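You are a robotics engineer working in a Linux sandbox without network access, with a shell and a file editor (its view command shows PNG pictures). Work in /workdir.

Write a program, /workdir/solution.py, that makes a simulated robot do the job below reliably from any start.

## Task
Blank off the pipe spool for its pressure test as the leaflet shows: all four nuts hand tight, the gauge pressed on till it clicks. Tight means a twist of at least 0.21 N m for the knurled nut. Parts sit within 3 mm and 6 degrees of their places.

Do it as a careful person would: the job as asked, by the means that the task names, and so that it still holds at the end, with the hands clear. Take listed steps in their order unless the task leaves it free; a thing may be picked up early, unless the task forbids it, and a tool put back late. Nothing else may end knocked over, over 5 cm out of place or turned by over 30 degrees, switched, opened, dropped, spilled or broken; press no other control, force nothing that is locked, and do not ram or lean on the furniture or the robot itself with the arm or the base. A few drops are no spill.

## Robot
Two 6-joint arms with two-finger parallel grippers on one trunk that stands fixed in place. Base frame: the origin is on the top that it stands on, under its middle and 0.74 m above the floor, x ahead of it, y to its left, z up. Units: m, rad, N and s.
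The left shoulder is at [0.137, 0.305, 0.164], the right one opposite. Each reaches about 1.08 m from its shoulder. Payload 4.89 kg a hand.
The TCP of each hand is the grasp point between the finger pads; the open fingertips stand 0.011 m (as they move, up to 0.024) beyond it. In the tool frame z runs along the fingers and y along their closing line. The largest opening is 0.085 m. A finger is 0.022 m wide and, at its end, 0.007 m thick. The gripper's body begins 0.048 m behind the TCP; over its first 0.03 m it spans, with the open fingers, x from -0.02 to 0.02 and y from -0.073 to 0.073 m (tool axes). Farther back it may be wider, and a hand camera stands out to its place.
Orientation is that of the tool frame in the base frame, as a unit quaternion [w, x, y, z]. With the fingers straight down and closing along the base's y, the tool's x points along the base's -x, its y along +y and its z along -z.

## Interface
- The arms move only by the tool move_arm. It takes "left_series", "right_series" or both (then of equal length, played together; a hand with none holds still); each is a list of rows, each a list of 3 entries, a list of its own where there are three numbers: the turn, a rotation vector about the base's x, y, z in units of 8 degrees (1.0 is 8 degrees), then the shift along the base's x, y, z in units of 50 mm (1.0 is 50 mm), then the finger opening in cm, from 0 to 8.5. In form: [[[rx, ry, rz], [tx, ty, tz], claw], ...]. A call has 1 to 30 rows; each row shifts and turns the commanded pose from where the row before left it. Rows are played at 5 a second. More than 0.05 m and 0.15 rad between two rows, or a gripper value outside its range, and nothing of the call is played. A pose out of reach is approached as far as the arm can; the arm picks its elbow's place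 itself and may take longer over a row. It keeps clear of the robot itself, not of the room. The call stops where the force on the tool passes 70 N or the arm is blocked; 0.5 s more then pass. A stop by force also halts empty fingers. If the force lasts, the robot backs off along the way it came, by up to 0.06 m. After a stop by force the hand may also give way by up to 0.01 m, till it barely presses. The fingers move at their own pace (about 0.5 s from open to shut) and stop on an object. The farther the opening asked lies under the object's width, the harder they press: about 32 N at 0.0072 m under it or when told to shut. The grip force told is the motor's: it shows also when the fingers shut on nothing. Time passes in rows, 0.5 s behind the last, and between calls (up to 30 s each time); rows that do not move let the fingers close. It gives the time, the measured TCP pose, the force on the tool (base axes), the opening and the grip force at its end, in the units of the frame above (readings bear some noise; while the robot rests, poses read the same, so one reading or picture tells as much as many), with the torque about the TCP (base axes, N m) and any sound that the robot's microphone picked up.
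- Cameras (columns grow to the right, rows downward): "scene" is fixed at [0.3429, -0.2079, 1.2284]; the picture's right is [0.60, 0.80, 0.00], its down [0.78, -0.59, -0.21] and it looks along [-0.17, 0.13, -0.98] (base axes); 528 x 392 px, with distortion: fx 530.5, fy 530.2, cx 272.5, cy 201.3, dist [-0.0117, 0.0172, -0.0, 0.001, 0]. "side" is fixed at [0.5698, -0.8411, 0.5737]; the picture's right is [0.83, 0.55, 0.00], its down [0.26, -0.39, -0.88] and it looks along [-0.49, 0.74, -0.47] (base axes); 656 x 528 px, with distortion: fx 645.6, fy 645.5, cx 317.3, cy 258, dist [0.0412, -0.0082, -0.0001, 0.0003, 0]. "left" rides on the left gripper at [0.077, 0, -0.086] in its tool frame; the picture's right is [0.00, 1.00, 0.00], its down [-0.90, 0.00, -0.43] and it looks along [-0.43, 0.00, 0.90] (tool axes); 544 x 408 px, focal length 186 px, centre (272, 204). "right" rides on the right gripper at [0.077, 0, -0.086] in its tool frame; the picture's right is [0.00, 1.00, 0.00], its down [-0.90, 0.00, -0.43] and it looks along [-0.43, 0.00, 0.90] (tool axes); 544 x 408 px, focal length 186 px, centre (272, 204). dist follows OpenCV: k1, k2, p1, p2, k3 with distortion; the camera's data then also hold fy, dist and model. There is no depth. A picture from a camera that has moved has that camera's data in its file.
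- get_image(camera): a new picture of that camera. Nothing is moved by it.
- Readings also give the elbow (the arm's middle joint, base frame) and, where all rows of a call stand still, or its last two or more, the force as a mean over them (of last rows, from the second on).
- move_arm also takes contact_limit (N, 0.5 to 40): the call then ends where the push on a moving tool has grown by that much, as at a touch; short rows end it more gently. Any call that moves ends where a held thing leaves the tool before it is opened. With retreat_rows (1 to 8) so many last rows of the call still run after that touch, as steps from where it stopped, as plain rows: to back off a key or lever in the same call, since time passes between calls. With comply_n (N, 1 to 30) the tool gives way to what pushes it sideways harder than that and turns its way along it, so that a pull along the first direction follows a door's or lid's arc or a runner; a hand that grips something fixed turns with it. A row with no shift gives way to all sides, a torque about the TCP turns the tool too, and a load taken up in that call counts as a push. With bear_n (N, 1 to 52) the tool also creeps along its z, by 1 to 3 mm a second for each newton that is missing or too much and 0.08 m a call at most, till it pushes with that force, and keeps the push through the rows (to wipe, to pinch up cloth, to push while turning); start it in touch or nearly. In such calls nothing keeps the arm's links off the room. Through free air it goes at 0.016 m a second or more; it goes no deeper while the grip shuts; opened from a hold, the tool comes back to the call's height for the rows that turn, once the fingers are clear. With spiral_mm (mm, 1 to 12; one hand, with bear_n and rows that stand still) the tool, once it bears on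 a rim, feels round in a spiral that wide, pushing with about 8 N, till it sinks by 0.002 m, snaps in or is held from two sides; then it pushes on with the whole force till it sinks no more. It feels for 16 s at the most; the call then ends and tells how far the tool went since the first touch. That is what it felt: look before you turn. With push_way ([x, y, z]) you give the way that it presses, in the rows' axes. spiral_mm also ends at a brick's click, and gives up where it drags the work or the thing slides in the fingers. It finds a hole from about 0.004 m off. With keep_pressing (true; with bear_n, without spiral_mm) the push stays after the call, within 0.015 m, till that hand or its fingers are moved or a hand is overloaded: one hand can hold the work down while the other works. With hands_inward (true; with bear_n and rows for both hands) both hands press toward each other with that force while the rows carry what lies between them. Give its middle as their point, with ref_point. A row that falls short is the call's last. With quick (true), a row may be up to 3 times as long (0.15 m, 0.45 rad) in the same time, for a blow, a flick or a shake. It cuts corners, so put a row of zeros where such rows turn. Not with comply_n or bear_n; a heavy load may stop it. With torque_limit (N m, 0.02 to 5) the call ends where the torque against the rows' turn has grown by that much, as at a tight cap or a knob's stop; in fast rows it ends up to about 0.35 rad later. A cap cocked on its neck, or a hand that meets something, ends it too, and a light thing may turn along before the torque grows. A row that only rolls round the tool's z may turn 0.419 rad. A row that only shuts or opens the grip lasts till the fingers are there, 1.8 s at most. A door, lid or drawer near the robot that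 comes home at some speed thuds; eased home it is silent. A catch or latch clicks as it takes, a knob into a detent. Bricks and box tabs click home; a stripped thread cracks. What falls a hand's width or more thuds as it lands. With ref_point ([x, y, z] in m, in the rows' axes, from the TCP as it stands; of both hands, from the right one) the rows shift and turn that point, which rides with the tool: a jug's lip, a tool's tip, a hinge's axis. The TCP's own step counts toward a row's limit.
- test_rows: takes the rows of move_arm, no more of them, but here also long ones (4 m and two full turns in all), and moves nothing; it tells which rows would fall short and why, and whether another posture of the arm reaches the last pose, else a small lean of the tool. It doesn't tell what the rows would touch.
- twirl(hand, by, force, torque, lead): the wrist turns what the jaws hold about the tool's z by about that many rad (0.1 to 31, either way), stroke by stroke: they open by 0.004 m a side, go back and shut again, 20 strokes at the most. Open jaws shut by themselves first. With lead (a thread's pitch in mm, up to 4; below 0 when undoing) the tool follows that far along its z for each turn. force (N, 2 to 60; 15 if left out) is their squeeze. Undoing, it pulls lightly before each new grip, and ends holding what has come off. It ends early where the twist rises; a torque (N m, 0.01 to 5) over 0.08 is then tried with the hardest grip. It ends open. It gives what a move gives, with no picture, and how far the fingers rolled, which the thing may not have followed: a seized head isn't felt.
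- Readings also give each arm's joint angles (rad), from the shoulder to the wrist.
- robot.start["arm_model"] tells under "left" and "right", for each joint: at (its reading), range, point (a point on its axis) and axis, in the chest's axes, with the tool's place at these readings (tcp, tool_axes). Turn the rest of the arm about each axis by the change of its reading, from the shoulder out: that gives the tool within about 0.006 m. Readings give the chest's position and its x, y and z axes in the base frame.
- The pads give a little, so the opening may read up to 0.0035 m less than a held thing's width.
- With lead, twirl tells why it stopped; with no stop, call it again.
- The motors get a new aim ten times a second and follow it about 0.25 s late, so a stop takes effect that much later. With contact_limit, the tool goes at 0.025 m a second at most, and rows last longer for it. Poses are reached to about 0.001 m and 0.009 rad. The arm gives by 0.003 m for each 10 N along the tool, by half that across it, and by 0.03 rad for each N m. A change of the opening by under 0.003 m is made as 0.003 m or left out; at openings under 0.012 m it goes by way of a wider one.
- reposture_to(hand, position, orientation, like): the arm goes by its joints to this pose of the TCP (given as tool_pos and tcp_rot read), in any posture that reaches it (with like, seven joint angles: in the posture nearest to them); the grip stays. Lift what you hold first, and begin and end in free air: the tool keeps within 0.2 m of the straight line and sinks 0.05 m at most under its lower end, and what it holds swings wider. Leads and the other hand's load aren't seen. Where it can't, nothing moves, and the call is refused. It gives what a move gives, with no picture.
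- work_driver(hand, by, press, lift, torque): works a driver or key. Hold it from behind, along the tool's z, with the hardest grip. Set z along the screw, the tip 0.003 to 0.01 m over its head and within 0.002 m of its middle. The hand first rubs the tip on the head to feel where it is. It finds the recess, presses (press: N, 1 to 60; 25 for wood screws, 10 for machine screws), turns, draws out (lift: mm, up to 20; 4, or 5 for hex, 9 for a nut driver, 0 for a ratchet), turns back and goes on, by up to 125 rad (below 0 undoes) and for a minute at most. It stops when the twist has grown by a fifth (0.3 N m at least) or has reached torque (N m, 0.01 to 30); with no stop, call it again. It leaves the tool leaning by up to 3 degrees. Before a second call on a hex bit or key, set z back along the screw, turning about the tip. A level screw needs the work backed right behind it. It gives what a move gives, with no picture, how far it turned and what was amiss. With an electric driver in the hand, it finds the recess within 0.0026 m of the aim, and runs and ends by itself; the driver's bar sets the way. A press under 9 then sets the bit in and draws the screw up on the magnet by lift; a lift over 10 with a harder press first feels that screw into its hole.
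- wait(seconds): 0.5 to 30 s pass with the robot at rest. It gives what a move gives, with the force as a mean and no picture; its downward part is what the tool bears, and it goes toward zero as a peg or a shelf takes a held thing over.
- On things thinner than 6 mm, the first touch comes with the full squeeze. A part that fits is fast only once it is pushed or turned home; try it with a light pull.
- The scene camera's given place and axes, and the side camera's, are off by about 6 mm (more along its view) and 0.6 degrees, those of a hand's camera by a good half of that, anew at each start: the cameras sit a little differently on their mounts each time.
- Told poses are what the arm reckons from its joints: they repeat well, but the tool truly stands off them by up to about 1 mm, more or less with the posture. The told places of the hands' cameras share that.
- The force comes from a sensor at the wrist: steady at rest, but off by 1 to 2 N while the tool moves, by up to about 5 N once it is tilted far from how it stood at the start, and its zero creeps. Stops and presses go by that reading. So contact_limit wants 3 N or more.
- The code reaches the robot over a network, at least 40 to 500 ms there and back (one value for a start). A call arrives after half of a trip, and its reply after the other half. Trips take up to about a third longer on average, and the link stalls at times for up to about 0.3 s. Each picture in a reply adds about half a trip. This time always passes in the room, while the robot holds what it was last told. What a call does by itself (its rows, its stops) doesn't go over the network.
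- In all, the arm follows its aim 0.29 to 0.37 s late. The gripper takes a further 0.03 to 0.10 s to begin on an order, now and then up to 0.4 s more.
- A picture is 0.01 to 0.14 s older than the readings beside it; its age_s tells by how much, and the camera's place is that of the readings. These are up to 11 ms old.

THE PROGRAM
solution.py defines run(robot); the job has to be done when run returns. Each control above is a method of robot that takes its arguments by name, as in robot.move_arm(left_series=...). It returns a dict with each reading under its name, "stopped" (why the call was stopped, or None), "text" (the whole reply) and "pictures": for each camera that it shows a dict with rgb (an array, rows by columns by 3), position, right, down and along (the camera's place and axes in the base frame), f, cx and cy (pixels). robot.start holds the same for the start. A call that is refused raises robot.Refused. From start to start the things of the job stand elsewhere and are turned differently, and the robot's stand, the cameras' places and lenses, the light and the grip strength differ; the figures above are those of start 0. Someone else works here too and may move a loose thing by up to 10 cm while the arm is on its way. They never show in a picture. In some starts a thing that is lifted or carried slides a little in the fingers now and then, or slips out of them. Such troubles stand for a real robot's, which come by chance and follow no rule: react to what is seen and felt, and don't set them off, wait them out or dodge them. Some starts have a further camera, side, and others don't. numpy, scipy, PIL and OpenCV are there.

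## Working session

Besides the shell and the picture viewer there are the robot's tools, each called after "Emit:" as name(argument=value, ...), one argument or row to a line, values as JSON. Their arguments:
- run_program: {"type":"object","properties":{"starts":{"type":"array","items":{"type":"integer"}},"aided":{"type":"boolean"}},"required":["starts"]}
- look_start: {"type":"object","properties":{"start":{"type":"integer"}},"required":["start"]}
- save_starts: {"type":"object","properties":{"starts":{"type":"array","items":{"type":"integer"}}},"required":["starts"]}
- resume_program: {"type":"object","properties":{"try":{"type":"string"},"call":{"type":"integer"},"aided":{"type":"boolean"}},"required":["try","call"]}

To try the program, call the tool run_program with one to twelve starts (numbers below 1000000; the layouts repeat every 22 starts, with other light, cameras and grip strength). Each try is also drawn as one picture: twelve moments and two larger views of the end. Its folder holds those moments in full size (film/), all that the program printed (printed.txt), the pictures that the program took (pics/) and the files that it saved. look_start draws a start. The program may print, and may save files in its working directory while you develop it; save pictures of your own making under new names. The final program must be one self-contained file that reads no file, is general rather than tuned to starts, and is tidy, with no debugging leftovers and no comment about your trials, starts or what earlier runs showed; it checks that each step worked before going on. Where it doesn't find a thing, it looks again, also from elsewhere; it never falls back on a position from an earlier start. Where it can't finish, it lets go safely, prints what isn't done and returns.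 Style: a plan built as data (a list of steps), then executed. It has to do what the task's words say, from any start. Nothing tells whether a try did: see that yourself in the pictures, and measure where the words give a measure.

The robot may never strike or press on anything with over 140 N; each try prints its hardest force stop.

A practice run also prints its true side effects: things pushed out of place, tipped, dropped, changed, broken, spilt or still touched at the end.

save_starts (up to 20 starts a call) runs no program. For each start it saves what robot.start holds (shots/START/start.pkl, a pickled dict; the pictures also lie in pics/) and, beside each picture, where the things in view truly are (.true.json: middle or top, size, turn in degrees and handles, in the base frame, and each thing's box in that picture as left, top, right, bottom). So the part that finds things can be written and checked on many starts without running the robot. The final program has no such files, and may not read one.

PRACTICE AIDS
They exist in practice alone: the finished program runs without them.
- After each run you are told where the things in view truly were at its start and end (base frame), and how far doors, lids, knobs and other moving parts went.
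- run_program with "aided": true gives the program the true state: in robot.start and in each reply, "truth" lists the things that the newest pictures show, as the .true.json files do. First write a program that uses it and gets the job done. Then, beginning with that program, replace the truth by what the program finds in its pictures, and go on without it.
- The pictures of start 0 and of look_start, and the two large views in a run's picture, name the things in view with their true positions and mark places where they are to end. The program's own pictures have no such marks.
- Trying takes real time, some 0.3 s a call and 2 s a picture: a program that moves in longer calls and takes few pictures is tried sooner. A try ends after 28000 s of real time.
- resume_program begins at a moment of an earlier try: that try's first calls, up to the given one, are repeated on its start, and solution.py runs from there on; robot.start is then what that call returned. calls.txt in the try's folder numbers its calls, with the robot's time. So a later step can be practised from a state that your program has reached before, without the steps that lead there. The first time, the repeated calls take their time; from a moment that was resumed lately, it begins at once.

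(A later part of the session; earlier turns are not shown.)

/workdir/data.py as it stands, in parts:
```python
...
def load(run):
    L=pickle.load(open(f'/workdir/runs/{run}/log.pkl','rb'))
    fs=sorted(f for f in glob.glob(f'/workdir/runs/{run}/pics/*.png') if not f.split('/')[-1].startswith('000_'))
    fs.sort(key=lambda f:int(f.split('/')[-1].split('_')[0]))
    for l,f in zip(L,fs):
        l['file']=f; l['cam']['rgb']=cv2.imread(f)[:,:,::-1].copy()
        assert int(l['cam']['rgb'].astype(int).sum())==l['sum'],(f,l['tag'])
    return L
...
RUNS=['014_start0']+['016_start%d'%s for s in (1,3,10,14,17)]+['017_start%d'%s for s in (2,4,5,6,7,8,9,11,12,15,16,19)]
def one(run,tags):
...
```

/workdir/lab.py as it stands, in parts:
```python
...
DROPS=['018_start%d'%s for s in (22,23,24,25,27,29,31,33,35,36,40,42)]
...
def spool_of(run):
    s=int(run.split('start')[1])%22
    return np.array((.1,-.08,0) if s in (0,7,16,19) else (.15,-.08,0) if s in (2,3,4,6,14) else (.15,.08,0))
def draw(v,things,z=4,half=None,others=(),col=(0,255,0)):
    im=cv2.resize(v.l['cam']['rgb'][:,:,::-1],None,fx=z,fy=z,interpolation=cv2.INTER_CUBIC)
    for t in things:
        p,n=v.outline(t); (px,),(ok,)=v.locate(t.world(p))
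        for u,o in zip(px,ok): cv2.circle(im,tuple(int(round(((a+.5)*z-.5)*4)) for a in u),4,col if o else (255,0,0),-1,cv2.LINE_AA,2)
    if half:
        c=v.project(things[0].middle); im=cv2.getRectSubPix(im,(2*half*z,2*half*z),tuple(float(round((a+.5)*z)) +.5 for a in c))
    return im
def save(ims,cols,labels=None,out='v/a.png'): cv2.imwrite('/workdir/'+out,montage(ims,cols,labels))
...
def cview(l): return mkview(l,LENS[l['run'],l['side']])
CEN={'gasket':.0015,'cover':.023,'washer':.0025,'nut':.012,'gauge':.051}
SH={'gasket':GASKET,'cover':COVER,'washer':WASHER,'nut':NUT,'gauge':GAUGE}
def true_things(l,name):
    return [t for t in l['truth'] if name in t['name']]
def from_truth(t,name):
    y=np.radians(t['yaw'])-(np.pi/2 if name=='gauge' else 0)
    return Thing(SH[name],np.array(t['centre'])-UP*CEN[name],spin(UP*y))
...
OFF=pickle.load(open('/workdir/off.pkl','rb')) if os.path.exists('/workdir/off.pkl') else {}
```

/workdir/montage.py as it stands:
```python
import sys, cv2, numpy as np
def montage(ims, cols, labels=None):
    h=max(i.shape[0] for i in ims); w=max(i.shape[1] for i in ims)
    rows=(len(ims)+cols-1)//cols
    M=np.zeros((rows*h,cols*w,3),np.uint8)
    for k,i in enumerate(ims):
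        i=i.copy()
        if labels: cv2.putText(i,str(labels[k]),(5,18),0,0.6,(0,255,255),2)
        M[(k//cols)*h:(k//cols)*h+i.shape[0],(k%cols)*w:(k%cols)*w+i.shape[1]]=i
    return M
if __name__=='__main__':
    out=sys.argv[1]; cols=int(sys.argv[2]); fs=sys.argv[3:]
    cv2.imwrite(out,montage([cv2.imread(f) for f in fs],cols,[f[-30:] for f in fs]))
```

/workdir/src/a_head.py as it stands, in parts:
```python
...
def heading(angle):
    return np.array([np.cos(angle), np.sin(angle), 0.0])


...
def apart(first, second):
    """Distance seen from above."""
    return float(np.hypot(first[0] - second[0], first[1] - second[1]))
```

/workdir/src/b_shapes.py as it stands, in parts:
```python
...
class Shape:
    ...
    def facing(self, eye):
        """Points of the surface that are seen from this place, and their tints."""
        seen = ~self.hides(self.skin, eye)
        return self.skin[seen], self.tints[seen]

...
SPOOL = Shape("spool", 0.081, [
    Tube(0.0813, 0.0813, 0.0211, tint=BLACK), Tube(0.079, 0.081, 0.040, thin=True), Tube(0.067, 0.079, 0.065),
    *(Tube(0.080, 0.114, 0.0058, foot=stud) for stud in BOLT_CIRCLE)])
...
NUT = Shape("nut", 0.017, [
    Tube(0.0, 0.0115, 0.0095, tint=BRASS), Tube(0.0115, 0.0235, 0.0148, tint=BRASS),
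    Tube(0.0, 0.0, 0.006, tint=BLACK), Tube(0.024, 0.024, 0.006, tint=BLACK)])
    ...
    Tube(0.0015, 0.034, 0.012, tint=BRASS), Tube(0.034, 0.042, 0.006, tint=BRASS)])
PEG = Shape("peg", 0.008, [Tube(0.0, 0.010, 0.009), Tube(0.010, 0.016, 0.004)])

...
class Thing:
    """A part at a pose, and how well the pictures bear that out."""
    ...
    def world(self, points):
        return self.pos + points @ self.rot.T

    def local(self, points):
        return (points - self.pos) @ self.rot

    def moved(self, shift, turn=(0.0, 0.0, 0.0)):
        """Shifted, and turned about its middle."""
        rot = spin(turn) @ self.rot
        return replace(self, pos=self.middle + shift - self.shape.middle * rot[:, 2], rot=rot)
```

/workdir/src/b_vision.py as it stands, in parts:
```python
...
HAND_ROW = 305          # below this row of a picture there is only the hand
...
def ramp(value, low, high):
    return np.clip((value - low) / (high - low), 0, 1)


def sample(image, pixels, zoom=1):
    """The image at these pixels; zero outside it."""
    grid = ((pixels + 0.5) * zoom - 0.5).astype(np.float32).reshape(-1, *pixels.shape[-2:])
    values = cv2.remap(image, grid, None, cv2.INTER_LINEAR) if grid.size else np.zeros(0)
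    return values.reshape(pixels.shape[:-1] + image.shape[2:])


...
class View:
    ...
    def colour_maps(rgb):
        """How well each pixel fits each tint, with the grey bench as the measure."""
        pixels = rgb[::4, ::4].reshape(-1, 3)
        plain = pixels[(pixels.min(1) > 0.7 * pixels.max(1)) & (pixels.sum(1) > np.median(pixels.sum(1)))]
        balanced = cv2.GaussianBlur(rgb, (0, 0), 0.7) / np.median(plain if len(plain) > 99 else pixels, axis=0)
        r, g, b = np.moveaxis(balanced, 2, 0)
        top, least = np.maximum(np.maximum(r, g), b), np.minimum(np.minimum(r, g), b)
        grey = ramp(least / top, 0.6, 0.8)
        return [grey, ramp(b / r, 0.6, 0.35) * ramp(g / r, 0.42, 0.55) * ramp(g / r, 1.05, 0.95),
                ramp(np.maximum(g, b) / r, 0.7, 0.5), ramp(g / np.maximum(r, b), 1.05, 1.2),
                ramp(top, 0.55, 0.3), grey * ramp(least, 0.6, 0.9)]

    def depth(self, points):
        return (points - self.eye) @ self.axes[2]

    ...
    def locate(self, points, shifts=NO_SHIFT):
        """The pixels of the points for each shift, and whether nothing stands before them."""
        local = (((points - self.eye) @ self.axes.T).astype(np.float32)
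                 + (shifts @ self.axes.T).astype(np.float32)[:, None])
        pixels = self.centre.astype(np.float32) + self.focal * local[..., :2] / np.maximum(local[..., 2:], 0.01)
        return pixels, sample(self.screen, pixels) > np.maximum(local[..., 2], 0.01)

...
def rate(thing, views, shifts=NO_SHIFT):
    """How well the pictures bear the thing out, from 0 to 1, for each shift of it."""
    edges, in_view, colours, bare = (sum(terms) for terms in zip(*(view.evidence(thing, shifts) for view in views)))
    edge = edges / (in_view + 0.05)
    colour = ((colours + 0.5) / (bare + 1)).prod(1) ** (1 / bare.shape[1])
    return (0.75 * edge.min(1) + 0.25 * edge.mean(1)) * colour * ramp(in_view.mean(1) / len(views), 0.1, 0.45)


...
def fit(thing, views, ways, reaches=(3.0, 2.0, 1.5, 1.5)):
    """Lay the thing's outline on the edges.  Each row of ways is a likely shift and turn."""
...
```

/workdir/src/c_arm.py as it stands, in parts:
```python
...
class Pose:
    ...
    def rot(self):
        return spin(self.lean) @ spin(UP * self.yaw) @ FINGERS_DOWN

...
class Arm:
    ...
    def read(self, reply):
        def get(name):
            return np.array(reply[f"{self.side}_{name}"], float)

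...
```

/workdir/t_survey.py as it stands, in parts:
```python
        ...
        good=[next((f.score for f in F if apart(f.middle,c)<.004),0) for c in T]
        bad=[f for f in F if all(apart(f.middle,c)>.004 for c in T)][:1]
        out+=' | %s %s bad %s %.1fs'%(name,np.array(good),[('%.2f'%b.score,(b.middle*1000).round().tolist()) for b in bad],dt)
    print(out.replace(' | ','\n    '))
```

View /workdir/v/a.png

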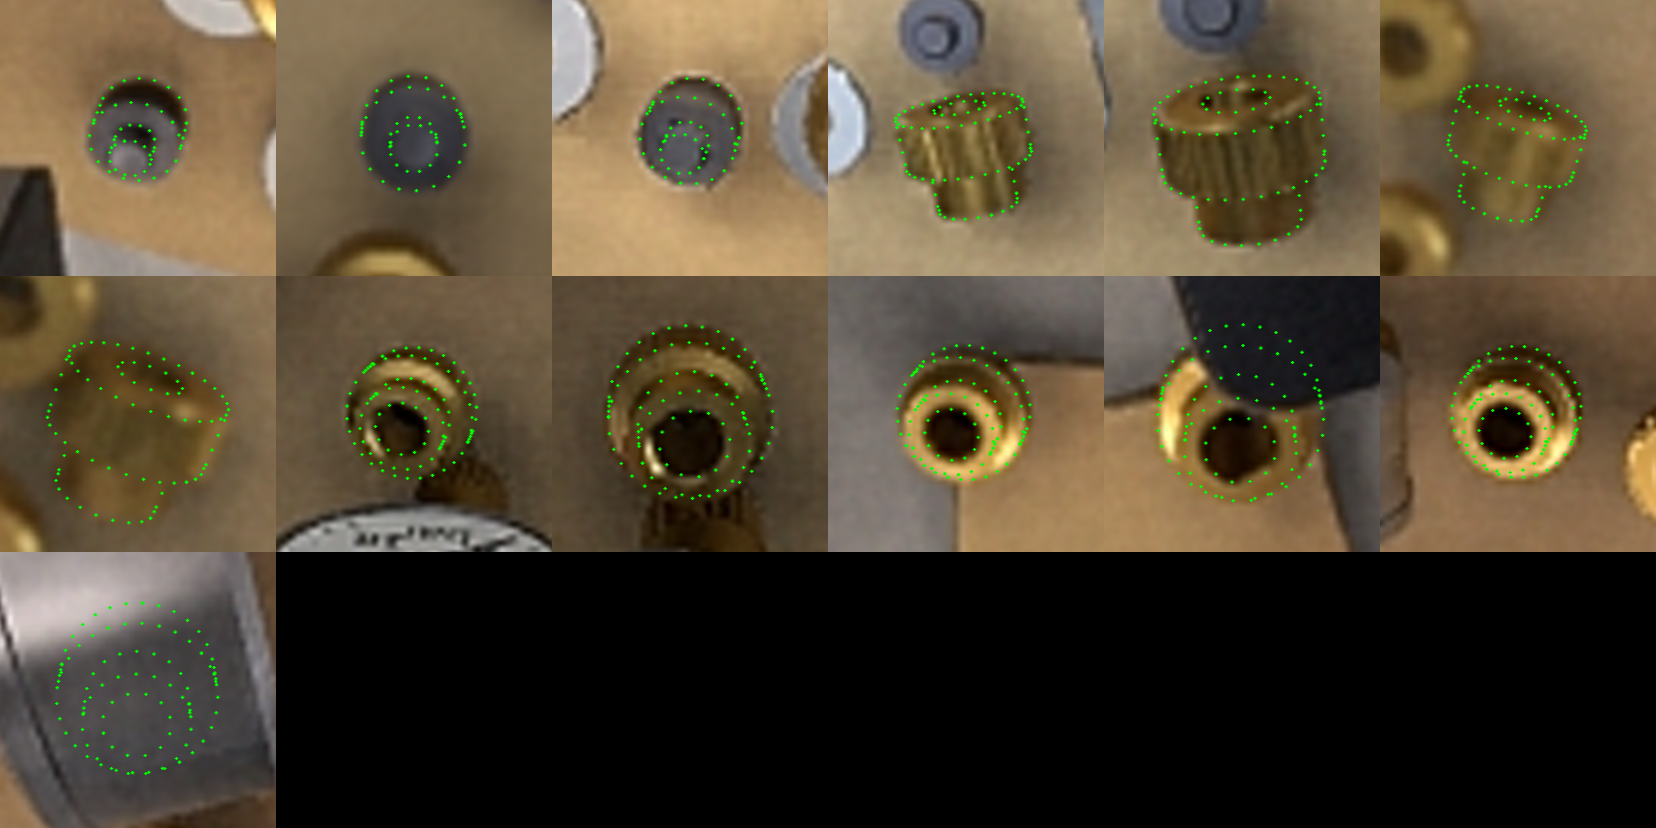

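```bash
cd /workdir && sed -i 's/Tube(0.0, 0.0115, 0.0095, tint=BRASS), Tube(0.0115, 0.0235/Tube(0.0, 0.011, 0.010, tint=BRASS), Tube(0.011, 0.0235/; s/Tube(0.0, 0.010, 0.009), Tube(0.010, 0.016, 0.004)/Tube(0.001, 0.010, 0.0094), Tube(0.016, 0.016, 0.0036)/' src/b_shapes.py && cat > e.py <<'E'
from lab import *
from collections import defaultdict
D=defaultdict(list)
def bal(l):
    rgb=l['cam']['rgb'][:HAND_ROW].astype(np.float32)+4
    pixels = rgb[::4, ::4].reshape(-1, 3)
    plain = pixels[(pixels.min(1) > 0.7 * pixels.max(1)) & (pixels.sum(1) > np.median(pixels.sum(1)))]
    D['plain n'].append([len(plain),*np.median(plain,0)] if len(plain) else [0,0,0,0])
    return cv2.GaussianBlur(rgb, (0, 0), 0.7) / np.median(plain if len(plain) > 99 else pixels, axis=0)
for run in RUNS+DROPS:
    for l in one(run,lambda t:t in('nut0_app','nut1_hov','nut2_hov','gasket_hov','cover_hov','gauge_hov','washer1_hov','cal1','nut3_app')):
        v=cview(l); B=bal(l)
        def add(k,P):
            px,ok=v.locate(P)
            if ok.sum()>3:
                c=sample(B,px)[ok]; D[k].append(np.median(np.c_[c[:,2]/c[:,0],c[:,1]/c[:,0],c.max(1),c.min(1)/c.max(1)],0))
        TT=[]
        for name in SH:
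            for T in true_things(l,name):
                if T['tilt']==0 and apart(T['centre'],l['pos'])<.06 and T['centre'][2]<.07: TT.append(from_truth(T,name))
        if l['tag']=='cal1': TT.append(Thing(SPOOL,spool_of(run)))
        for t in TT:
            p,k=t.shape.facing(t.local(v.eye))
            for tint in set(k): add('%s %d'%(t.shape.name,tint),t.world(p[k==tint]))
            if t.shape is NUT and t.pos[2]>.005: add('wood near',t.pos+np.array([.022*heading(a) for a in range(7)])); add('wood far',t.pos+np.array([.04*heading(a) for a in range(7)]))
for k,a in sorted(D.items()):
    print('%-10s %3d'%(k,len(a)),*np.percentile(a,[2,10,50,90,98],axis=0).T)
E
python e.py
```

```text
cover 0     27 [0.64 0.93 0.97 0.99 1.  ] [0.64 0.92 0.97 0.99 0.99] [0.54 0.68 0.79 0.86 0.89] [0.63 0.92 0.96 0.98 0.98]
cover 2     27 [0.31 0.33 0.35 0.38 0.39] [0.33 0.34 0.37 0.4  0.4 ] [0.66 0.76 0.9  1.08 1.1 ] [0.31 0.33 0.35 0.38 0.39]
cover 4     27 [0.6  0.89 0.97 1.01 1.02] [0.6  0.88 0.96 0.99 1.  ] [0.31 0.36 0.51 0.71 0.83] [0.6  0.88 0.96 0.98 0.98]
gasket 3    25 [1.25 1.26 1.28 1.31 1.34] [1.74 1.74 1.77 1.8  1.81] [0.71 0.75 0.85 0.92 0.93] [0.55 0.56 0.57 0.57 0.58]
gauge 0     33 [0.74 0.87 0.94 0.98 1.06] [0.88 0.95 0.97 0.99 1.02] [0.59 0.69 0.91 1.16 1.24] [0.74 0.87 0.92 0.94 0.96]
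gauge 1     27 [0.25 0.27 0.35 0.4  0.51] [0.68 0.68 0.72 0.74 0.79] [0.49 0.51 0.66 0.78 0.81] [0.25 0.27 0.35 0.4  0.51]
gauge 5     30 [0.81 0.85 0.9  1.02 1.04] [0.92 0.94 0.96 1.01 1.02] [0.67 0.75 1.07 1.28 1.36] [0.81 0.85 0.9  0.96 0.97]
nut 1      110 [0.37 0.39 0.43 0.47 0.55] [0.74 0.77 0.8  0.83 0.87] [0.45 0.5  0.65 1.02 1.28] [0.37 0.39 0.43 0.47 0.55]
nut 4      108 [0.2  0.24 0.3  0.38 0.42] [0.6  0.63 0.69 0.77 0.8 ] [0.15 0.18 0.29 0.45 0.54] [0.2  0.24 0.3  0.38 0.42]
plain n    251 [3104. 3727. 4710. 5180. 5226.] [110. 125. 154. 194. 214.] [110. 126. 153. 190. 207.] [112. 128. 155. 190. 206.]
spool 0     30 [1.03 1.03 1.04 1.05 1.05] [1.   1.   1.01 1.02 1.02] [0.7  0.73 0.8  0.92 0.95] [0.95 0.95 0.96 0.97 0.97]
spool 4     30 [1.05 1.06 1.08 1.1  1.11] [0.98 1.   1.01 1.02 1.02] [0.29 0.35 0.4  0.52 0.59] [0.9  0.91 0.93 0.94 0.95]
washer 0    31 [0.63 1.   1.03 1.04 1.07] [0.85 1.   1.02 1.03 1.04] [0.66 0.8  1.06 1.29 1.44] [0.63 0.94 0.96 0.98 0.99]
wood far   110 [0.57 0.59 0.6  0.63 0.65] [0.82 0.82 0.84 0.85 0.86] [0.67 0.77 0.9  1.02 1.1 ] [0.57 0.59 0.6  0.63 0.65]
wood near  110 [0.56 0.57 0.59 0.62 0.64] [0.81 0.82 0.83 0.85 0.86] [0.61 0.67 0.81 0.93 1.08] [0.56 0.57 0.59 0.62 0.64]
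```

```bash
cd /workdir && python - <<'E'
s=open('src/b_vision.py').read()
a=s.index('        grey = ramp('); b=s.index('    def depth(')
s=s[:a]+'''        grey = ramp(least / top, 0.65, 0.82)
        return [grey, ramp(b / r, 0.6, 0.48) * ramp(g / r, 0.48, 0.58), ramp(np.maximum(g, b) / r, 0.62, 0.48),
                ramp(g / np.maximum(r, b), 1.1, 1.25), ramp(top, 0.8, 0.45), grey * ramp(least, 0.4, 0.65)]

'''+s[b:]
open('src/b_vision.py','w').write(s)
s=open('t_survey.py').read()
s=s.replace("""out+=' | %s %s bad %s %.1fs'%(name,np.array(good),[('%.2f'%b.score,(b.middle*1000).round().tolist()) for b in bad],dt)""","""out+=' | %s %s bad %.2f'%(name,np.array(good),bad[0].score if bad else 0)""").replace("print(out.replace(' | ','\\n    '))","print(out)")
s=s.replace("for c in T)][:1]","for c in T) and not (name=='peg' and any(apart(f.middle,t['centre'])<.012 for t in L[1]['truth']))][:1]")
open('t_survey.py','w').write(s)
E
time python t_survey.py
```

```text
start0 | gauge [0.15] bad 0.06 | washer [0.67 0.67 0.65 0.65] bad 0.12 | nut [0.28 0.27 0.33 0.32] bad 0.00 | peg [] bad 0.11
start1 | gauge [0.33] bad 0.06 | washer [0.67 0.69 0.71 0.66] bad 0.17 | nut [0.43 0.44 0.46 0.44] bad 0.00 | peg [] bad 0.17
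start3 | gauge [0.17] bad 0.04 | washer [0.77 0.54 0.79 0.73] bad 0.14 | nut [0.28 0.37 0.43 0.32] bad 0.00 | peg [0.19 0.24] bad 0.12
start10 | gauge [0.32] bad 0.08 | washer [0.58 0.54 0.52 0.57] bad 0.09 | nut [0.4  0.34 0.43 0.33] bad 0.00 | peg [0.41] bad 0.14
start14 | gauge [0.19] bad 0.10 | washer [0.5  0.77 0.78 0.58] bad 0.13 | nut [0.28 0.39 0.4  0.33] bad 0.00 | peg [0.23 0.14] bad 0.11
start17 | gauge [0.36] bad 0.06 | washer [0.77 0.76 0.77 0.73] bad 0.16 | nut [0.42 0.43 0.53 0.44] bad 0.00 | peg [] bad 0.15
start2 | gauge [0.2] bad 0.09 | washer [0.7  0.74 0.72 0.73] bad 0.15 | nut [0.28 0.32 0.3  0.42] bad 0.00 | peg [0.43] bad 0.10
start4 | gauge [0.22] bad 0.14 | washer [0.64 0.64 0.62 0.65] bad 0.10 | nut [0.29 0.31 0.33 0.28] bad 0.00 | peg [0.36] bad 0.12
start5 | gauge [0.36] bad 0.08 | washer [0.77 0.77 0.74 0.68] bad 0.19 | nut [0.27 0.26 0.34 0.41] bad 0.07 | peg [] bad 0.12
start6 | gauge [0.23] bad 0.00 | washer [0.76 0.77 0.78 0.75] bad 0.13 | nut [0.33 0.33 0.3  0.38] bad 0.00 | peg [0.3] bad 0.11
start7 | gauge [0.15] bad 0.06 | washer [0.75 0.73 0.77 0.76] bad 0.12 | nut [0.33 0.31 0.39 0.37] bad 0.00 | peg [0.33] bad 0.13
start8 | gauge [0.33] bad 0.13 | washer [0.78 0.73 0.77 0.73] bad 0.14 | nut [0.39 0.38 0.52 0.4 ] bad 0.00 | peg [0.38] bad 0.19
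start9 | gauge [0.33] bad 0.09 | washer [0.76 0.78 0.77 0.73] bad 0.23 | nut [0.36 0.35 0.41 0.53] bad 0.00 | peg [] bad 0.19
start11 | gauge [0.34] bad 0.07 | washer [0.72 0.75 0.73 0.72] bad 0.10 | nut [0.36 0.35 0.51 0.39] bad 0.00 | peg [] bad 0.12
start12 | gauge [0.29] bad 0.05 | washer [0.77 0.8  0.77 0.74] bad 0.11 | nut [0.33 0.28 0.3  0.41] bad 0.00 | peg [] bad 0.11
start15 | gauge [0.33] bad 0.10 | washer [0.65 0.64 0.69 0.64] bad 0.27 | nut [0.33 0.26 0.36 0.4 ] bad 0.00 | peg [] bad 0.16
start16 | gauge [0.16] bad 0.06 | washer [0.42 0.39 0.7  0.4 ] bad 0.13 | nut [0.31 0.33 0.37 0.38] bad 0.00 | peg [0.3  0.23 0.2 ] bad 0.12
start19 | gauge [0.17] bad 0.08 | washer [0.8  0.81 0.82 0.8 ] bad 0.14 | nut [0.36 0.35 0.34 0.43] bad 0.00 | peg [] bad 0.15
real	1m19.599s
user	1m19.795s
sys	0m1.241s
```

```bash
cd /workdir && cat >> src/b_vision.py <<'E'


def in_fingers(thing, view, tool):
    """The held thing as the picture shows it: where it was gripped, or slid and swung between the pads."""
    x, y, z = tool.T
    shift, turn = (lambda way: np.append(way, np.zeros(3))), (lambda way: np.append(np.zeros(3), way))
    free = [shift(0.0007 * y), turn(0.03 * thing.axis), turn(0.01 * x)]
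    firm = fit(thing, [view], np.array([shift(0.001 * x), shift(0.0002 * z), turn(0.01 * y), *free]))
    shifts = np.array([a * x + b * z for a in np.arange(-0.012, 0.0121, 0.0007) for b in (-0.004, 0, 0.004, 0.008)])
    swung = [thing.moved(np.zeros(3), angle * y) for angle in np.radians(np.arange(-56, 57, 4))]
    scores = np.array([rate(one, [view], shifts) for one in swung])
    ways = np.array([shift(0.003 * x), shift(0.004 * z), turn(0.1 * y), *free])
    slid = max((fit(swung[k].moved(shifts[scores[k].argmax()]), [view], ways)
                for k in np.argsort(-scores.max(1))[:3]), key=lambda one: one.score)
    return firm if firm.score > 0.9 * slid.score else slid
E
cat > e.py <<'E'
from lab import *
import re
from collections import defaultdict
D=defaultdict(list); ims=[];lab=[]
for run in RUNS:
    L=one(run,lambda t:t.split('_')[-1] in('hov','grip','lift','pre','near','stuck'))
    for l in L:
        name=re.sub(r'\d','',l['tag'].split('_')[0]); ph=l['tag'].split('_')[1]
        TT=true_things(l,name)
        if ph=='hov': held=None; continue
        if not TT: continue
        T=min(TT,key=lambda t:np.linalg.norm(t['centre']-l['pos']))
        if ph=='grip':
            t=from_truth(T,name); held=(l['rot'].T@(t.pos-l['pos']),l['rot'].T@t.rot); T0=T; continue
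        if held is None or np.linalg.norm(T['centre']-l['pos'])>.06: continue
        v=cview(l); t0=Thing(SH[name],l['pos']+l['rot']@held[0],l['rot']@held[1]); tt=time.time()
        t=in_fingers(t0,v,l['rot']); tt=time.time()-tt
        c=t.pos+CEN[name]*t.axis+(t.rot[:,0]*.001 if name=='gauge' else 0); c0=t0.pos+CEN[name]*t0.axis
        off=OFF[run,l['side']][0]-spool_of(run)
        e=(c-T['centre']-off)@l['rot']*1000; mv=(T['centre']-c0)@l['rot']*1000
        firm=np.linalg.norm(t.middle-t0.middle)<.0022 and t.tilt<.03
        D[name,ph].append([*e,np.degrees(t.tilt)-T['tilt'],t.score])
        if abs(e[:2]).max()>1.3 or abs(np.degrees(t.tilt)-T['tilt'])>3 or T['tilt']>3 or abs(mv).max()>2:
            print(run[4:],l['tag'],'err',e,'moved',mv,'tilt %.0f true %d'%(np.degrees(t.tilt),T['tilt']),'%.2f'%t.score)
            if abs(e[:2]).max()>1.3 or abs(np.degrees(t.tilt)-T['tilt'])>3: ims.append(cv2.resize(draw(v,[t],4,{'washer':40,'nut':40}.get(name,100)),(280,280),interpolation=cv2.INTER_AREA)); lab.append(run[9:]+l['tag'])
for k,a in sorted(D.items()): a=np.array(a); print(k,len(a),'med',np.median(a,0),'sd',a.std(0),'minscore %.2f'%a[:,4].min())
save(ims[:30],6,lab); print(tt)
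E
time python e.py > o.txt; wc -l o.txt; tail -22 o.txt; head -70 o.txt
```

```text
260 o.txt
start19 gasket_lift err [-3.07 -0.11  5.97] moved [-5.79  0.82  3.02] tilt 9 true 20 0.13
start19 gasket_pre err [-2.43  0.61  5.48] moved [-5.71  0.1   3.3 ] tilt 9 true 21 0.14
start19 gasket_near err [-2.1   0.75  5.27] moved [-6.06  0.04  3.56] tilt 3 true 21 0.13
('cover', 'lift') 18 med [ 0.19  0.1  -0.6   0.19  0.39] sd [0.39 0.46 0.45 0.28 0.05] minscore 0.23
('cover', 'near') 18 med [ 0.21 -0.06 -0.49  0.28  0.42] sd [0.4  0.48 0.42 0.21 0.04] minscore 0.31
('cover', 'pre') 18 med [ 0.14  0.15 -0.56  0.32  0.42] sd [1.12 0.45 1.15 3.53 0.07] minscore 0.12
('cover', 'stuck') 4 med [ 0.6   0.27 -0.24  0.3   0.33] sd [0.23 0.45 0.15 0.08 0.04] minscore 0.32
('gasket', 'lift') 18 med [-0.02  0.12 -0.62 -0.87  0.36] sd [2.7  0.57 2.9  5.21 0.14] minscore 0.08
('gasket', 'near') 18 med [-0.1   0.15 -0.69 -0.19  0.41] sd [0.66 0.49 1.81 4.79 0.17] minscore 0.05
('gasket', 'pre') 18 med [-0.23  0.14 -0.86  0.03  0.4 ] sd [0.78 0.5  2.93 3.29 0.15] minscore 0.09
('gauge', 'lift') 14 med [-0.34 -0.32 -0.08  0.31  0.32] sd [1.17 0.5  2.9  0.47 0.05] minscore 0.20
('gauge', 'near') 14 med [-0.5  -0.1   0.09  0.28  0.26] sd [1.01 0.61 3.07 0.74 0.05] minscore 0.18
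('gauge', 'pre') 14 med [-0.6  -0.27  0.37  0.21  0.28] sd [1.22 0.61 2.55 0.62 0.05] minscore 0.17
('nut', 'lift') 56 med [-0.43 -0.17  1.01  2.53  0.31] sd [ 3.06  0.49  2.84 10.6   0.05] minscore 0.15
('nut', 'near') 56 med [-0.47 -0.21  1.45  2.06  0.3 ] sd [1.67 0.46 2.74 2.62 0.05] minscore 0.19
('nut', 'pre') 56 med [-0.45 -0.04  0.57  2.11  0.3 ] sd [2.4  0.45 2.73 7.33 0.06] minscore 0.16
('nut', 'stuck') 6 med [ 0.43 -0.49  7.37 10.18  0.31] sd [2.99 0.59 1.14 7.19 0.04] minscore 0.27
('washer', 'lift') 65 med [-0.53 -0.15 -0.08  0.14  0.37] sd [ 2.    0.49  2.75 15.06  0.1 ] minscore 0.23
('washer', 'near') 65 med [-0.56  0.09  0.1   0.29  0.47] sd [ 1.7   0.45  2.78 14.51  0.1 ] minscore 0.25
('washer', 'pre') 65 med [-0.76  0.    0.59  0.41  0.43] sd [ 1.96  0.45  3.06 14.6   0.1 ] minscore 0.22
('washer', 'stuck') 27 med [0.5  0.08 8.52 0.3  0.37] sd [2.85 0.39 4.51 9.2  0.11] minscore 0.24
0.04666876792907715
start0 gasket_lift err [ 0.48 -1.42  1.64] moved [12.96  0.51  5.92] tilt 25 true 27 0.09
start0 gasket_pre err [-0.55 -1.    2.66] moved [12.42  0.14  6.14] tilt 28 true 27 0.09
start0 gasket_near err [ 0.39 -1.09  1.75] moved [12.53  0.23  6.45] tilt 25 true 27 0.10
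start0 washer0_pre err [-5.44  0.    2.68] moved [-0.3  -0.59  0.9 ] tilt 57 true 1 0.34
start0 washer0_near err [-4.16 -0.11  3.9 ] moved [ 0.39 -0.44  0.7 ] tilt 7 true 1 0.40
start0 washer1_pre err [-6.98 -0.14  7.56] moved [ 0.48 -0.26  0.4 ] tilt 11 true 1 0.37
start0 washer2_lift err [-3.66 -0.2   4.25] moved [-0.45 -0.41  0.2 ] tilt 10 true 1 0.40
start0 washer2_pre err [-3.8  -0.26  4.23] moved [ 0.48 -0.36  0.3 ] tilt 3 true 1 0.39
start0 washer2_near err [-4.94 -0.55  3.48] moved [-0.08 -0.    0.2 ] tilt 57 true 1 0.36
start0 washer3_lift err [-3.65 -0.35  3.64] moved [-0.39 -0.32  0.6 ] tilt 8 true 1 0.36
start0 washer3_pre err [-2.2   0.06  2.04] moved [-0.38 -0.49  2.2 ] tilt 2 true 1 0.45
start0 washer3_near err [-1.33 -0.18  1.41] moved [-0.76 -0.1   2.5 ] tilt 2 true 1 0.53
start0 nut0_lift err [-0.73 -0.09  0.22] moved [-0.17 -0.22  0.3 ] tilt 3 true 0 0.32
start0 nut0_near err [-4.61 -0.26  7.64] moved [-0.17  0.12  0.2 ] tilt 6 true 0 0.26
start0 nut3_lift err [-2.15 -0.11  4.47] moved [-0.34 -0.22 -0.1 ] tilt 5 true 0 0.29
start0 nut3_pre err [ 1.21  0.37 -1.27] moved [ 0.06  0.04 -0.6 ] tilt 3 true 0 0.30
start0 gauge_pre err [-2.85  0.36  2.09] moved [ 0.5  0.4 -0.5] tilt 2 true 0 0.23
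start1 washer1_pre err [-5.1  -0.04  3.58] moved [ 0.1   0.25 -0.1 ] tilt 53 true 1 0.36
start1 nut0_lift err [-1.64  0.02  3.12] moved [-0.32 -0.02  0.1 ] tilt 2 true 0 0.27
start1 nut0_pre err [-0.34  0.1   0.61] moved [0.41 0.06 0.5 ] tilt 3 true 0 0.33
start1 nut1_near err [-1.27 -1.09  3.41] moved [ 0.26  0.82 -0.2 ] tilt 3 true 0 0.36
start1 nut2_near err [-3.77 -0.35  7.49] moved [-0.74 -0.    0.2 ] tilt 5 true 1 0.29
start1 nut3_lift err [-4.31 -0.1   8.16] moved [-0.04 -0.22 -0.  ] tilt 5 true 1 0.31
start3 washer1_lift err [ 2.86 -0.78 -3.46] moved [-0.9   1.06  0.1 ] tilt 24 true 21 0.33
start3 washer1_pre err [ 2.09 -0.68 -3.76] moved [-0.1   0.69  0.4 ] tilt 24 true 21 0.23
start3 washer1_near err [-3.3  -0.05  2.86] moved [-0.1   0.23  0.8 ] tilt 16 true 21 0.25
start3 washer1_stuck err [ 0.24 -0.12  0.14] moved [-1.1   0.23  0.1 ] tilt 23 true 21 0.31
start3 washer1_stuck err [-3.26 -0.07  3.16] moved [-0.54  0.23  0.7 ] tilt 13 true 18 0.33
start3 washer1_stuck err [-3.76 -0.17  3.59] moved [-0.1   0.23 -0.  ] tilt 12 true 18 0.34
start3 washer2_lift err [-1.02  0.41  3.94] moved [-0.46 -0.38  0.3 ] tilt 13 true 1 0.34
start10 gasket_pre err [-1.55 -0.11 -0.86] moved [0.4 0.2 0.8] tilt 0 true 0 0.45
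start10 washer0_pre err [-2.74  0.17  3.56] moved [-0.09  0.03 -0.  ] tilt 4 true 1 0.44
start10 washer0_near err [-3.18  0.05  3.56] moved [-0.08  0.36  0.2 ] tilt 4 true 1 0.43
start14 washer0_lift err [-1.78 -0.45  2.48] moved [-0.1  0.3  0.5] tilt 40 true 21 0.59
start14 washer0_pre err [-1.03 -0.38  0.71] moved [ 0.52  0.1  -0.11] tilt 48 true 21 0.53
start14 washer0_near err [-2.82 -0.26  3.37] moved [ 0.62 -0.11 -0.4 ] tilt 40 true 21 0.47
start14 washer0_stuck err [-3.76  0.41  4.54] moved [ 0.11 -0.63 -0.7 ] tilt 40 true 18 0.35
start14 washer0_stuck err [-0.76  0.04  0.15] moved [ 0.65 -0.31 -0.11] tilt 55 true 17 0.31
start14 washer0_stuck err [-0.51 -0.29 -0.02] moved [-0.13  0.2   0.  ] tilt 16 true 13 0.32
start14 washer1_lift err [-2.74 -0.15  3.53] moved [ 0.16  0.38 -0.5 ] tilt 24 true 1 0.37
start14 washer2_lift err [-4.99  0.25  4.77] moved [-0.23 -0.07 -0.5 ] tilt 36 true 1 0.28
start14 washer2_pre err [-1.64  0.25  0.99] moved [-1.34 -0.17 -0.7 ] tilt 44 true 1 0.28
start14 washer2_near err [-5.55 -0.13  3.74] moved [-0.98  0.3  -0.1 ] tilt 58 true 1 0.31
start14 washer3_lift err [-1.89 -0.49  1.77] moved [-0.4   0.34 -0.  ] tilt 41 true 22 0.59
start14 washer3_pre err [-2.86 -0.32  3.24] moved [-0.6   0.24  0.5 ] tilt 40 true 22 0.48
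start14 washer3_near err [-0.29  0.08  0.36] moved [-1.  -0.2  0.1] tilt 36 true 22 0.41
start14 washer3_stuck err [-0.92 -0.04 -0.52] moved [-0.4 -0.   0.3] tilt 20 true 21 0.42
start14 washer3_stuck err [-0.16  0.31  0.07] moved [-0.1 -0.3 -0.5] tilt 36 true 21 0.37
start14 washer3_stuck err [-1.33  0.26  1.31] moved [-0.97 -0.3  -1.5 ] tilt 35 true 19 0.42
start14 nut0_pre err [-1.42  0.32  2.32] moved [-0.99 -0.69 -0.2 ] tilt 7 true 0 0.32
start14 nut1_near err [-1.76 -0.48  1.91] moved [-0.53  0.29 -0.  ] tilt 6 true 0 0.32
start14 nut3_lift err [-9.23  0.45  9.12] moved [-0.52 -0.5  -0.6 ] tilt 0 true 0 0.21
start14 gauge_lift err [-1.87 -0.12  1.49] moved [-0.25 -0.2  -0.5 ] tilt 1 true 1 0.32
start14 gauge_pre err [-1.98  0.44  0.5 ] moved [ 0.29 -0.45 -0.49] tilt 1 true 1 0.19
start17 cover_lift err [ 0.14 -0.39 -1.25] moved [-2.45  0.46  4.01] tilt 26 true 26 0.35
start17 cover_pre err [ 0.81 -0.11 -0.29] moved [-2.96  0.47  6.  ] tilt 16 true 15 0.39
start17 cover_near err [ 0.35 -0.27 -0.77] moved [-2.73  0.55  6.8 ] tilt 2 true 2 0.47
start17 cover_stuck err [ 0.24 -0.34 -0.37] moved [-2.26  0.34  6.4 ] tilt 0 true 0 0.42
start17 washer2_pre err [-2.92 -0.1   2.81] moved [0.36 0.11 0.7 ] tilt 2 true 0 0.56
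start17 nut0_lift err [-1.45 -0.38  2.48] moved [0.09 0.35 0.1 ] tilt 2 true 0 0.33
start17 nut0_pre err [-1.52 -0.06  2.97] moved [-0.32  0.18  0.  ] tilt 3 true 0 0.29
start17 nut0_near err [-1.41  0.32  1.88] moved [-0.17 -0.44  0.6 ] tilt 3 true 0 0.33
start17 nut1_pre err [-2.53 -0.68  3.48] moved [ 0.16  0.45 -0.4 ] tilt 1 true 0 0.32
start17 nut1_near err [-3.78  0.15  7.28] moved [-0.39 -0.32  0.1 ] tilt 4 true 0 0.30
start17 nut2_pre err [-1.42 -0.22  2.8 ] moved [-0.63  0.3  -0.1 ] tilt 2 true 0 0.34
start17 nut2_near err [-1.45  0.06  1.91] moved [-0.32 -0.36  0.4 ] tilt 2 true 0 0.31
start17 nut3_near err [-1.84 -0.4   3.81] moved [ 0.11  0.54 -0.4 ] tilt 3 true 0 0.30
start2 washer0_lift err [-0.22 -1.04 -0.81] moved [0.19 0.37 0.8 ] tilt 24 true 0 0.31
start2 washer0_pre err [-4.46 -0.11  6.75] moved [ 0.29 -0.51  0.3 ] tilt 5 true 0 0.35
start2 washer0_near err [-2.1  -0.88  3.13] moved [0.06 0.32 0.7 ] tilt 3 true 0 0.44
real	1m5.594s
user	1m4.719s
sys	0m1.269s
```

View /workdir/v/a.png

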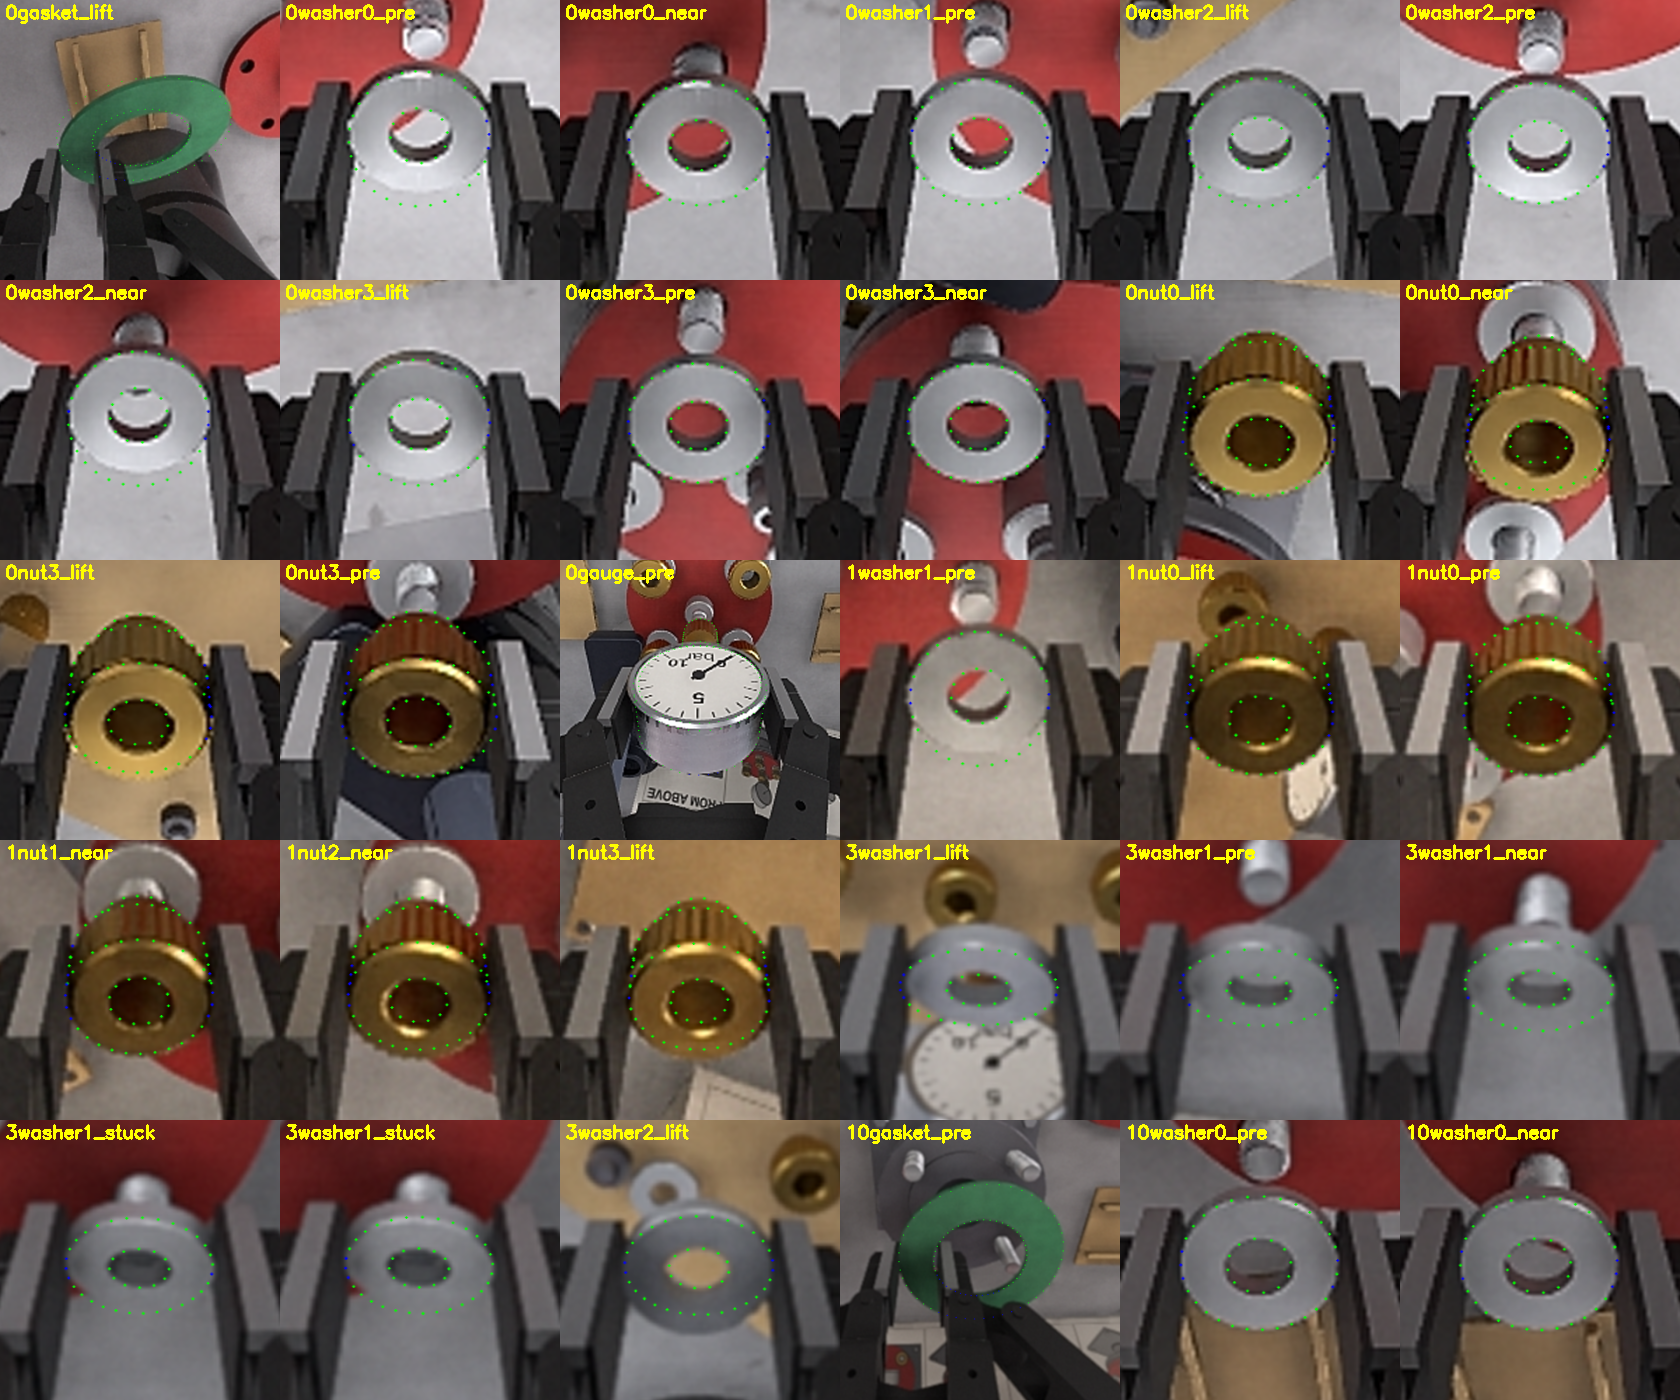

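```bash
cd /workdir && cat > e.py <<'E'
from lab import *
import re,glob
for f in sorted(glob.glob('runs/*/log.pkl')):
    run=f.split('/')[1]
    try: L=pickle.load(open(f,'rb'))
    except: continue
    held=None; out=[]
    for l in L:
        if '_' not in l['tag']: continue
        name=re.sub(r'\d','',l['tag'].split('_')[0]); ph=l['tag'].split('_')[1]
        if ph not in('hov','grip','lift','pre','near'): continue
        TT=true_things(l,name)
        if not TT: continue
        T=min(TT,key=lambda t:np.linalg.norm(t['centre']-l['pos'])); r=(T['centre']-l['pos'])@l['rot']*1000
        if ph=='hov': H=T; continue
        if ph=='grip':
            held=r;T0=T; d=(np.array(T['centre'])-H['centre'])@l['rot']*1000
            if abs(d[[0,2]]).max()>1.5 or abs(T['tilt']-H['tilt'])>2: print(run,l['tag'],'at grip',d,H['tilt'],T['tilt'])
            continue
        if held is not None and np.linalg.norm(r)<60 and (abs(r-held).max()>1.6 or abs(T['tilt']-T0['tilt'])>2): print(run,l['tag'],r-held,T0['tilt'],T['tilt'],l['gap'])
E
python e.py
```

```text
014_start0 gasket_lift [12.96  0.51  5.92] 0 27 0.0184
014_start0 gasket_pre [12.42  0.14  6.14] 0 27 0.0184
014_start0 gasket_near [12.53  0.23  6.45] 0 27 0.0184
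014_start0 washer3_pre [-0.38 -0.49  2.2 ] 1 1 0.0289
014_start0 washer3_near [-0.76 -0.1   2.5 ] 1 1 0.0289
016_start14 gasket_lift [-0.  -0.5  1.1] 0 3 0.0212
016_start14 gasket_pre [-0.6  -0.09  1.6 ] 0 3 0.0212
016_start14 gasket_near [-0.36 -0.09  1.5 ] 0 3 0.0212
016_start17 cover_lift [-2.45  0.46  4.01] 0 26 0.024
016_start17 cover_pre [-2.96  0.47  6.  ] 0 15 0.024
016_start17 cover_near [-2.73  0.55  6.8 ] 0 2 0.024
017_start12 cover_lift [-1.2   0.25  1.4 ] 0 16 0.024
017_start12 cover_pre [-1.18 -0.55  0.79] 0 16 0.024
017_start12 cover_near [-0.43 -0.75  1.2 ] 0 8 0.024
017_start12 washer3_grip at grip [-0.21  2.82 -2.01] 26 50
017_start16 gasket_lift [11.66  1.25  6.01] 0 28 0.0183
017_start16 gasket_pre [11.14  1.2   6.24] 0 27 0.0183
017_start16 gasket_near [10.68  0.83  6.17] 0 27 0.0183
017_start16 washer3_pre [-2.02 -0.09 -0.1 ] 23 23 0.0304
017_start16 washer3_near [-1.93  0.06 -0.5 ] 23 23 0.0304
017_start16 nut1_grip at grip [ 79.28 -12.9   -0.16] 0 0
017_start19 gasket_grip at grip [-3.53  2.36 -0.01] 14 14
017_start19 gasket_lift [-5.79  0.82  3.02] 14 20 0.018
017_start19 gasket_pre [-5.71  0.1   3.3 ] 14 21 0.018
017_start19 gasket_near [-6.06  0.04  3.56] 14 21 0.018
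017_start5 cover_lift [-1.11 -0.1   6.4 ] 0 48 0.0239
017_start5 cover_pre [-1.56 -0.23  6.81] 0 16 0.0239
017_start5 cover_near [-1.58 -0.24  6.8 ] 0 0 0.0239
017_start5 nut0_near [-1.79 -0.69 -4.2 ] 0 16 0.0288
017_start5 nut3_grip at grip [-55.39  13.51   0.  ] 0 0
017_start5 nut3_near [ 1.49  0.5  -3.5 ] 0 13 0.0292
017_start5 gauge_near [-3.61  0.22 -2.98] 0 13 0.0628
017_start7 gasket_lift [10.98  0.74  5.97] 0 35 0.0179
017_start7 gasket_pre [10.66 -0.08  5.78] 0 35 0.0179
017_start7 gasket_near [10.35  0.41  6.48] 0 35 0.0179
017_start7 washer3_pre [1.76 0.72 0.1 ] 1 1 0.0297
017_start7 nut0_grip at grip [-30.36  54.78  -0.11] 0 0
```

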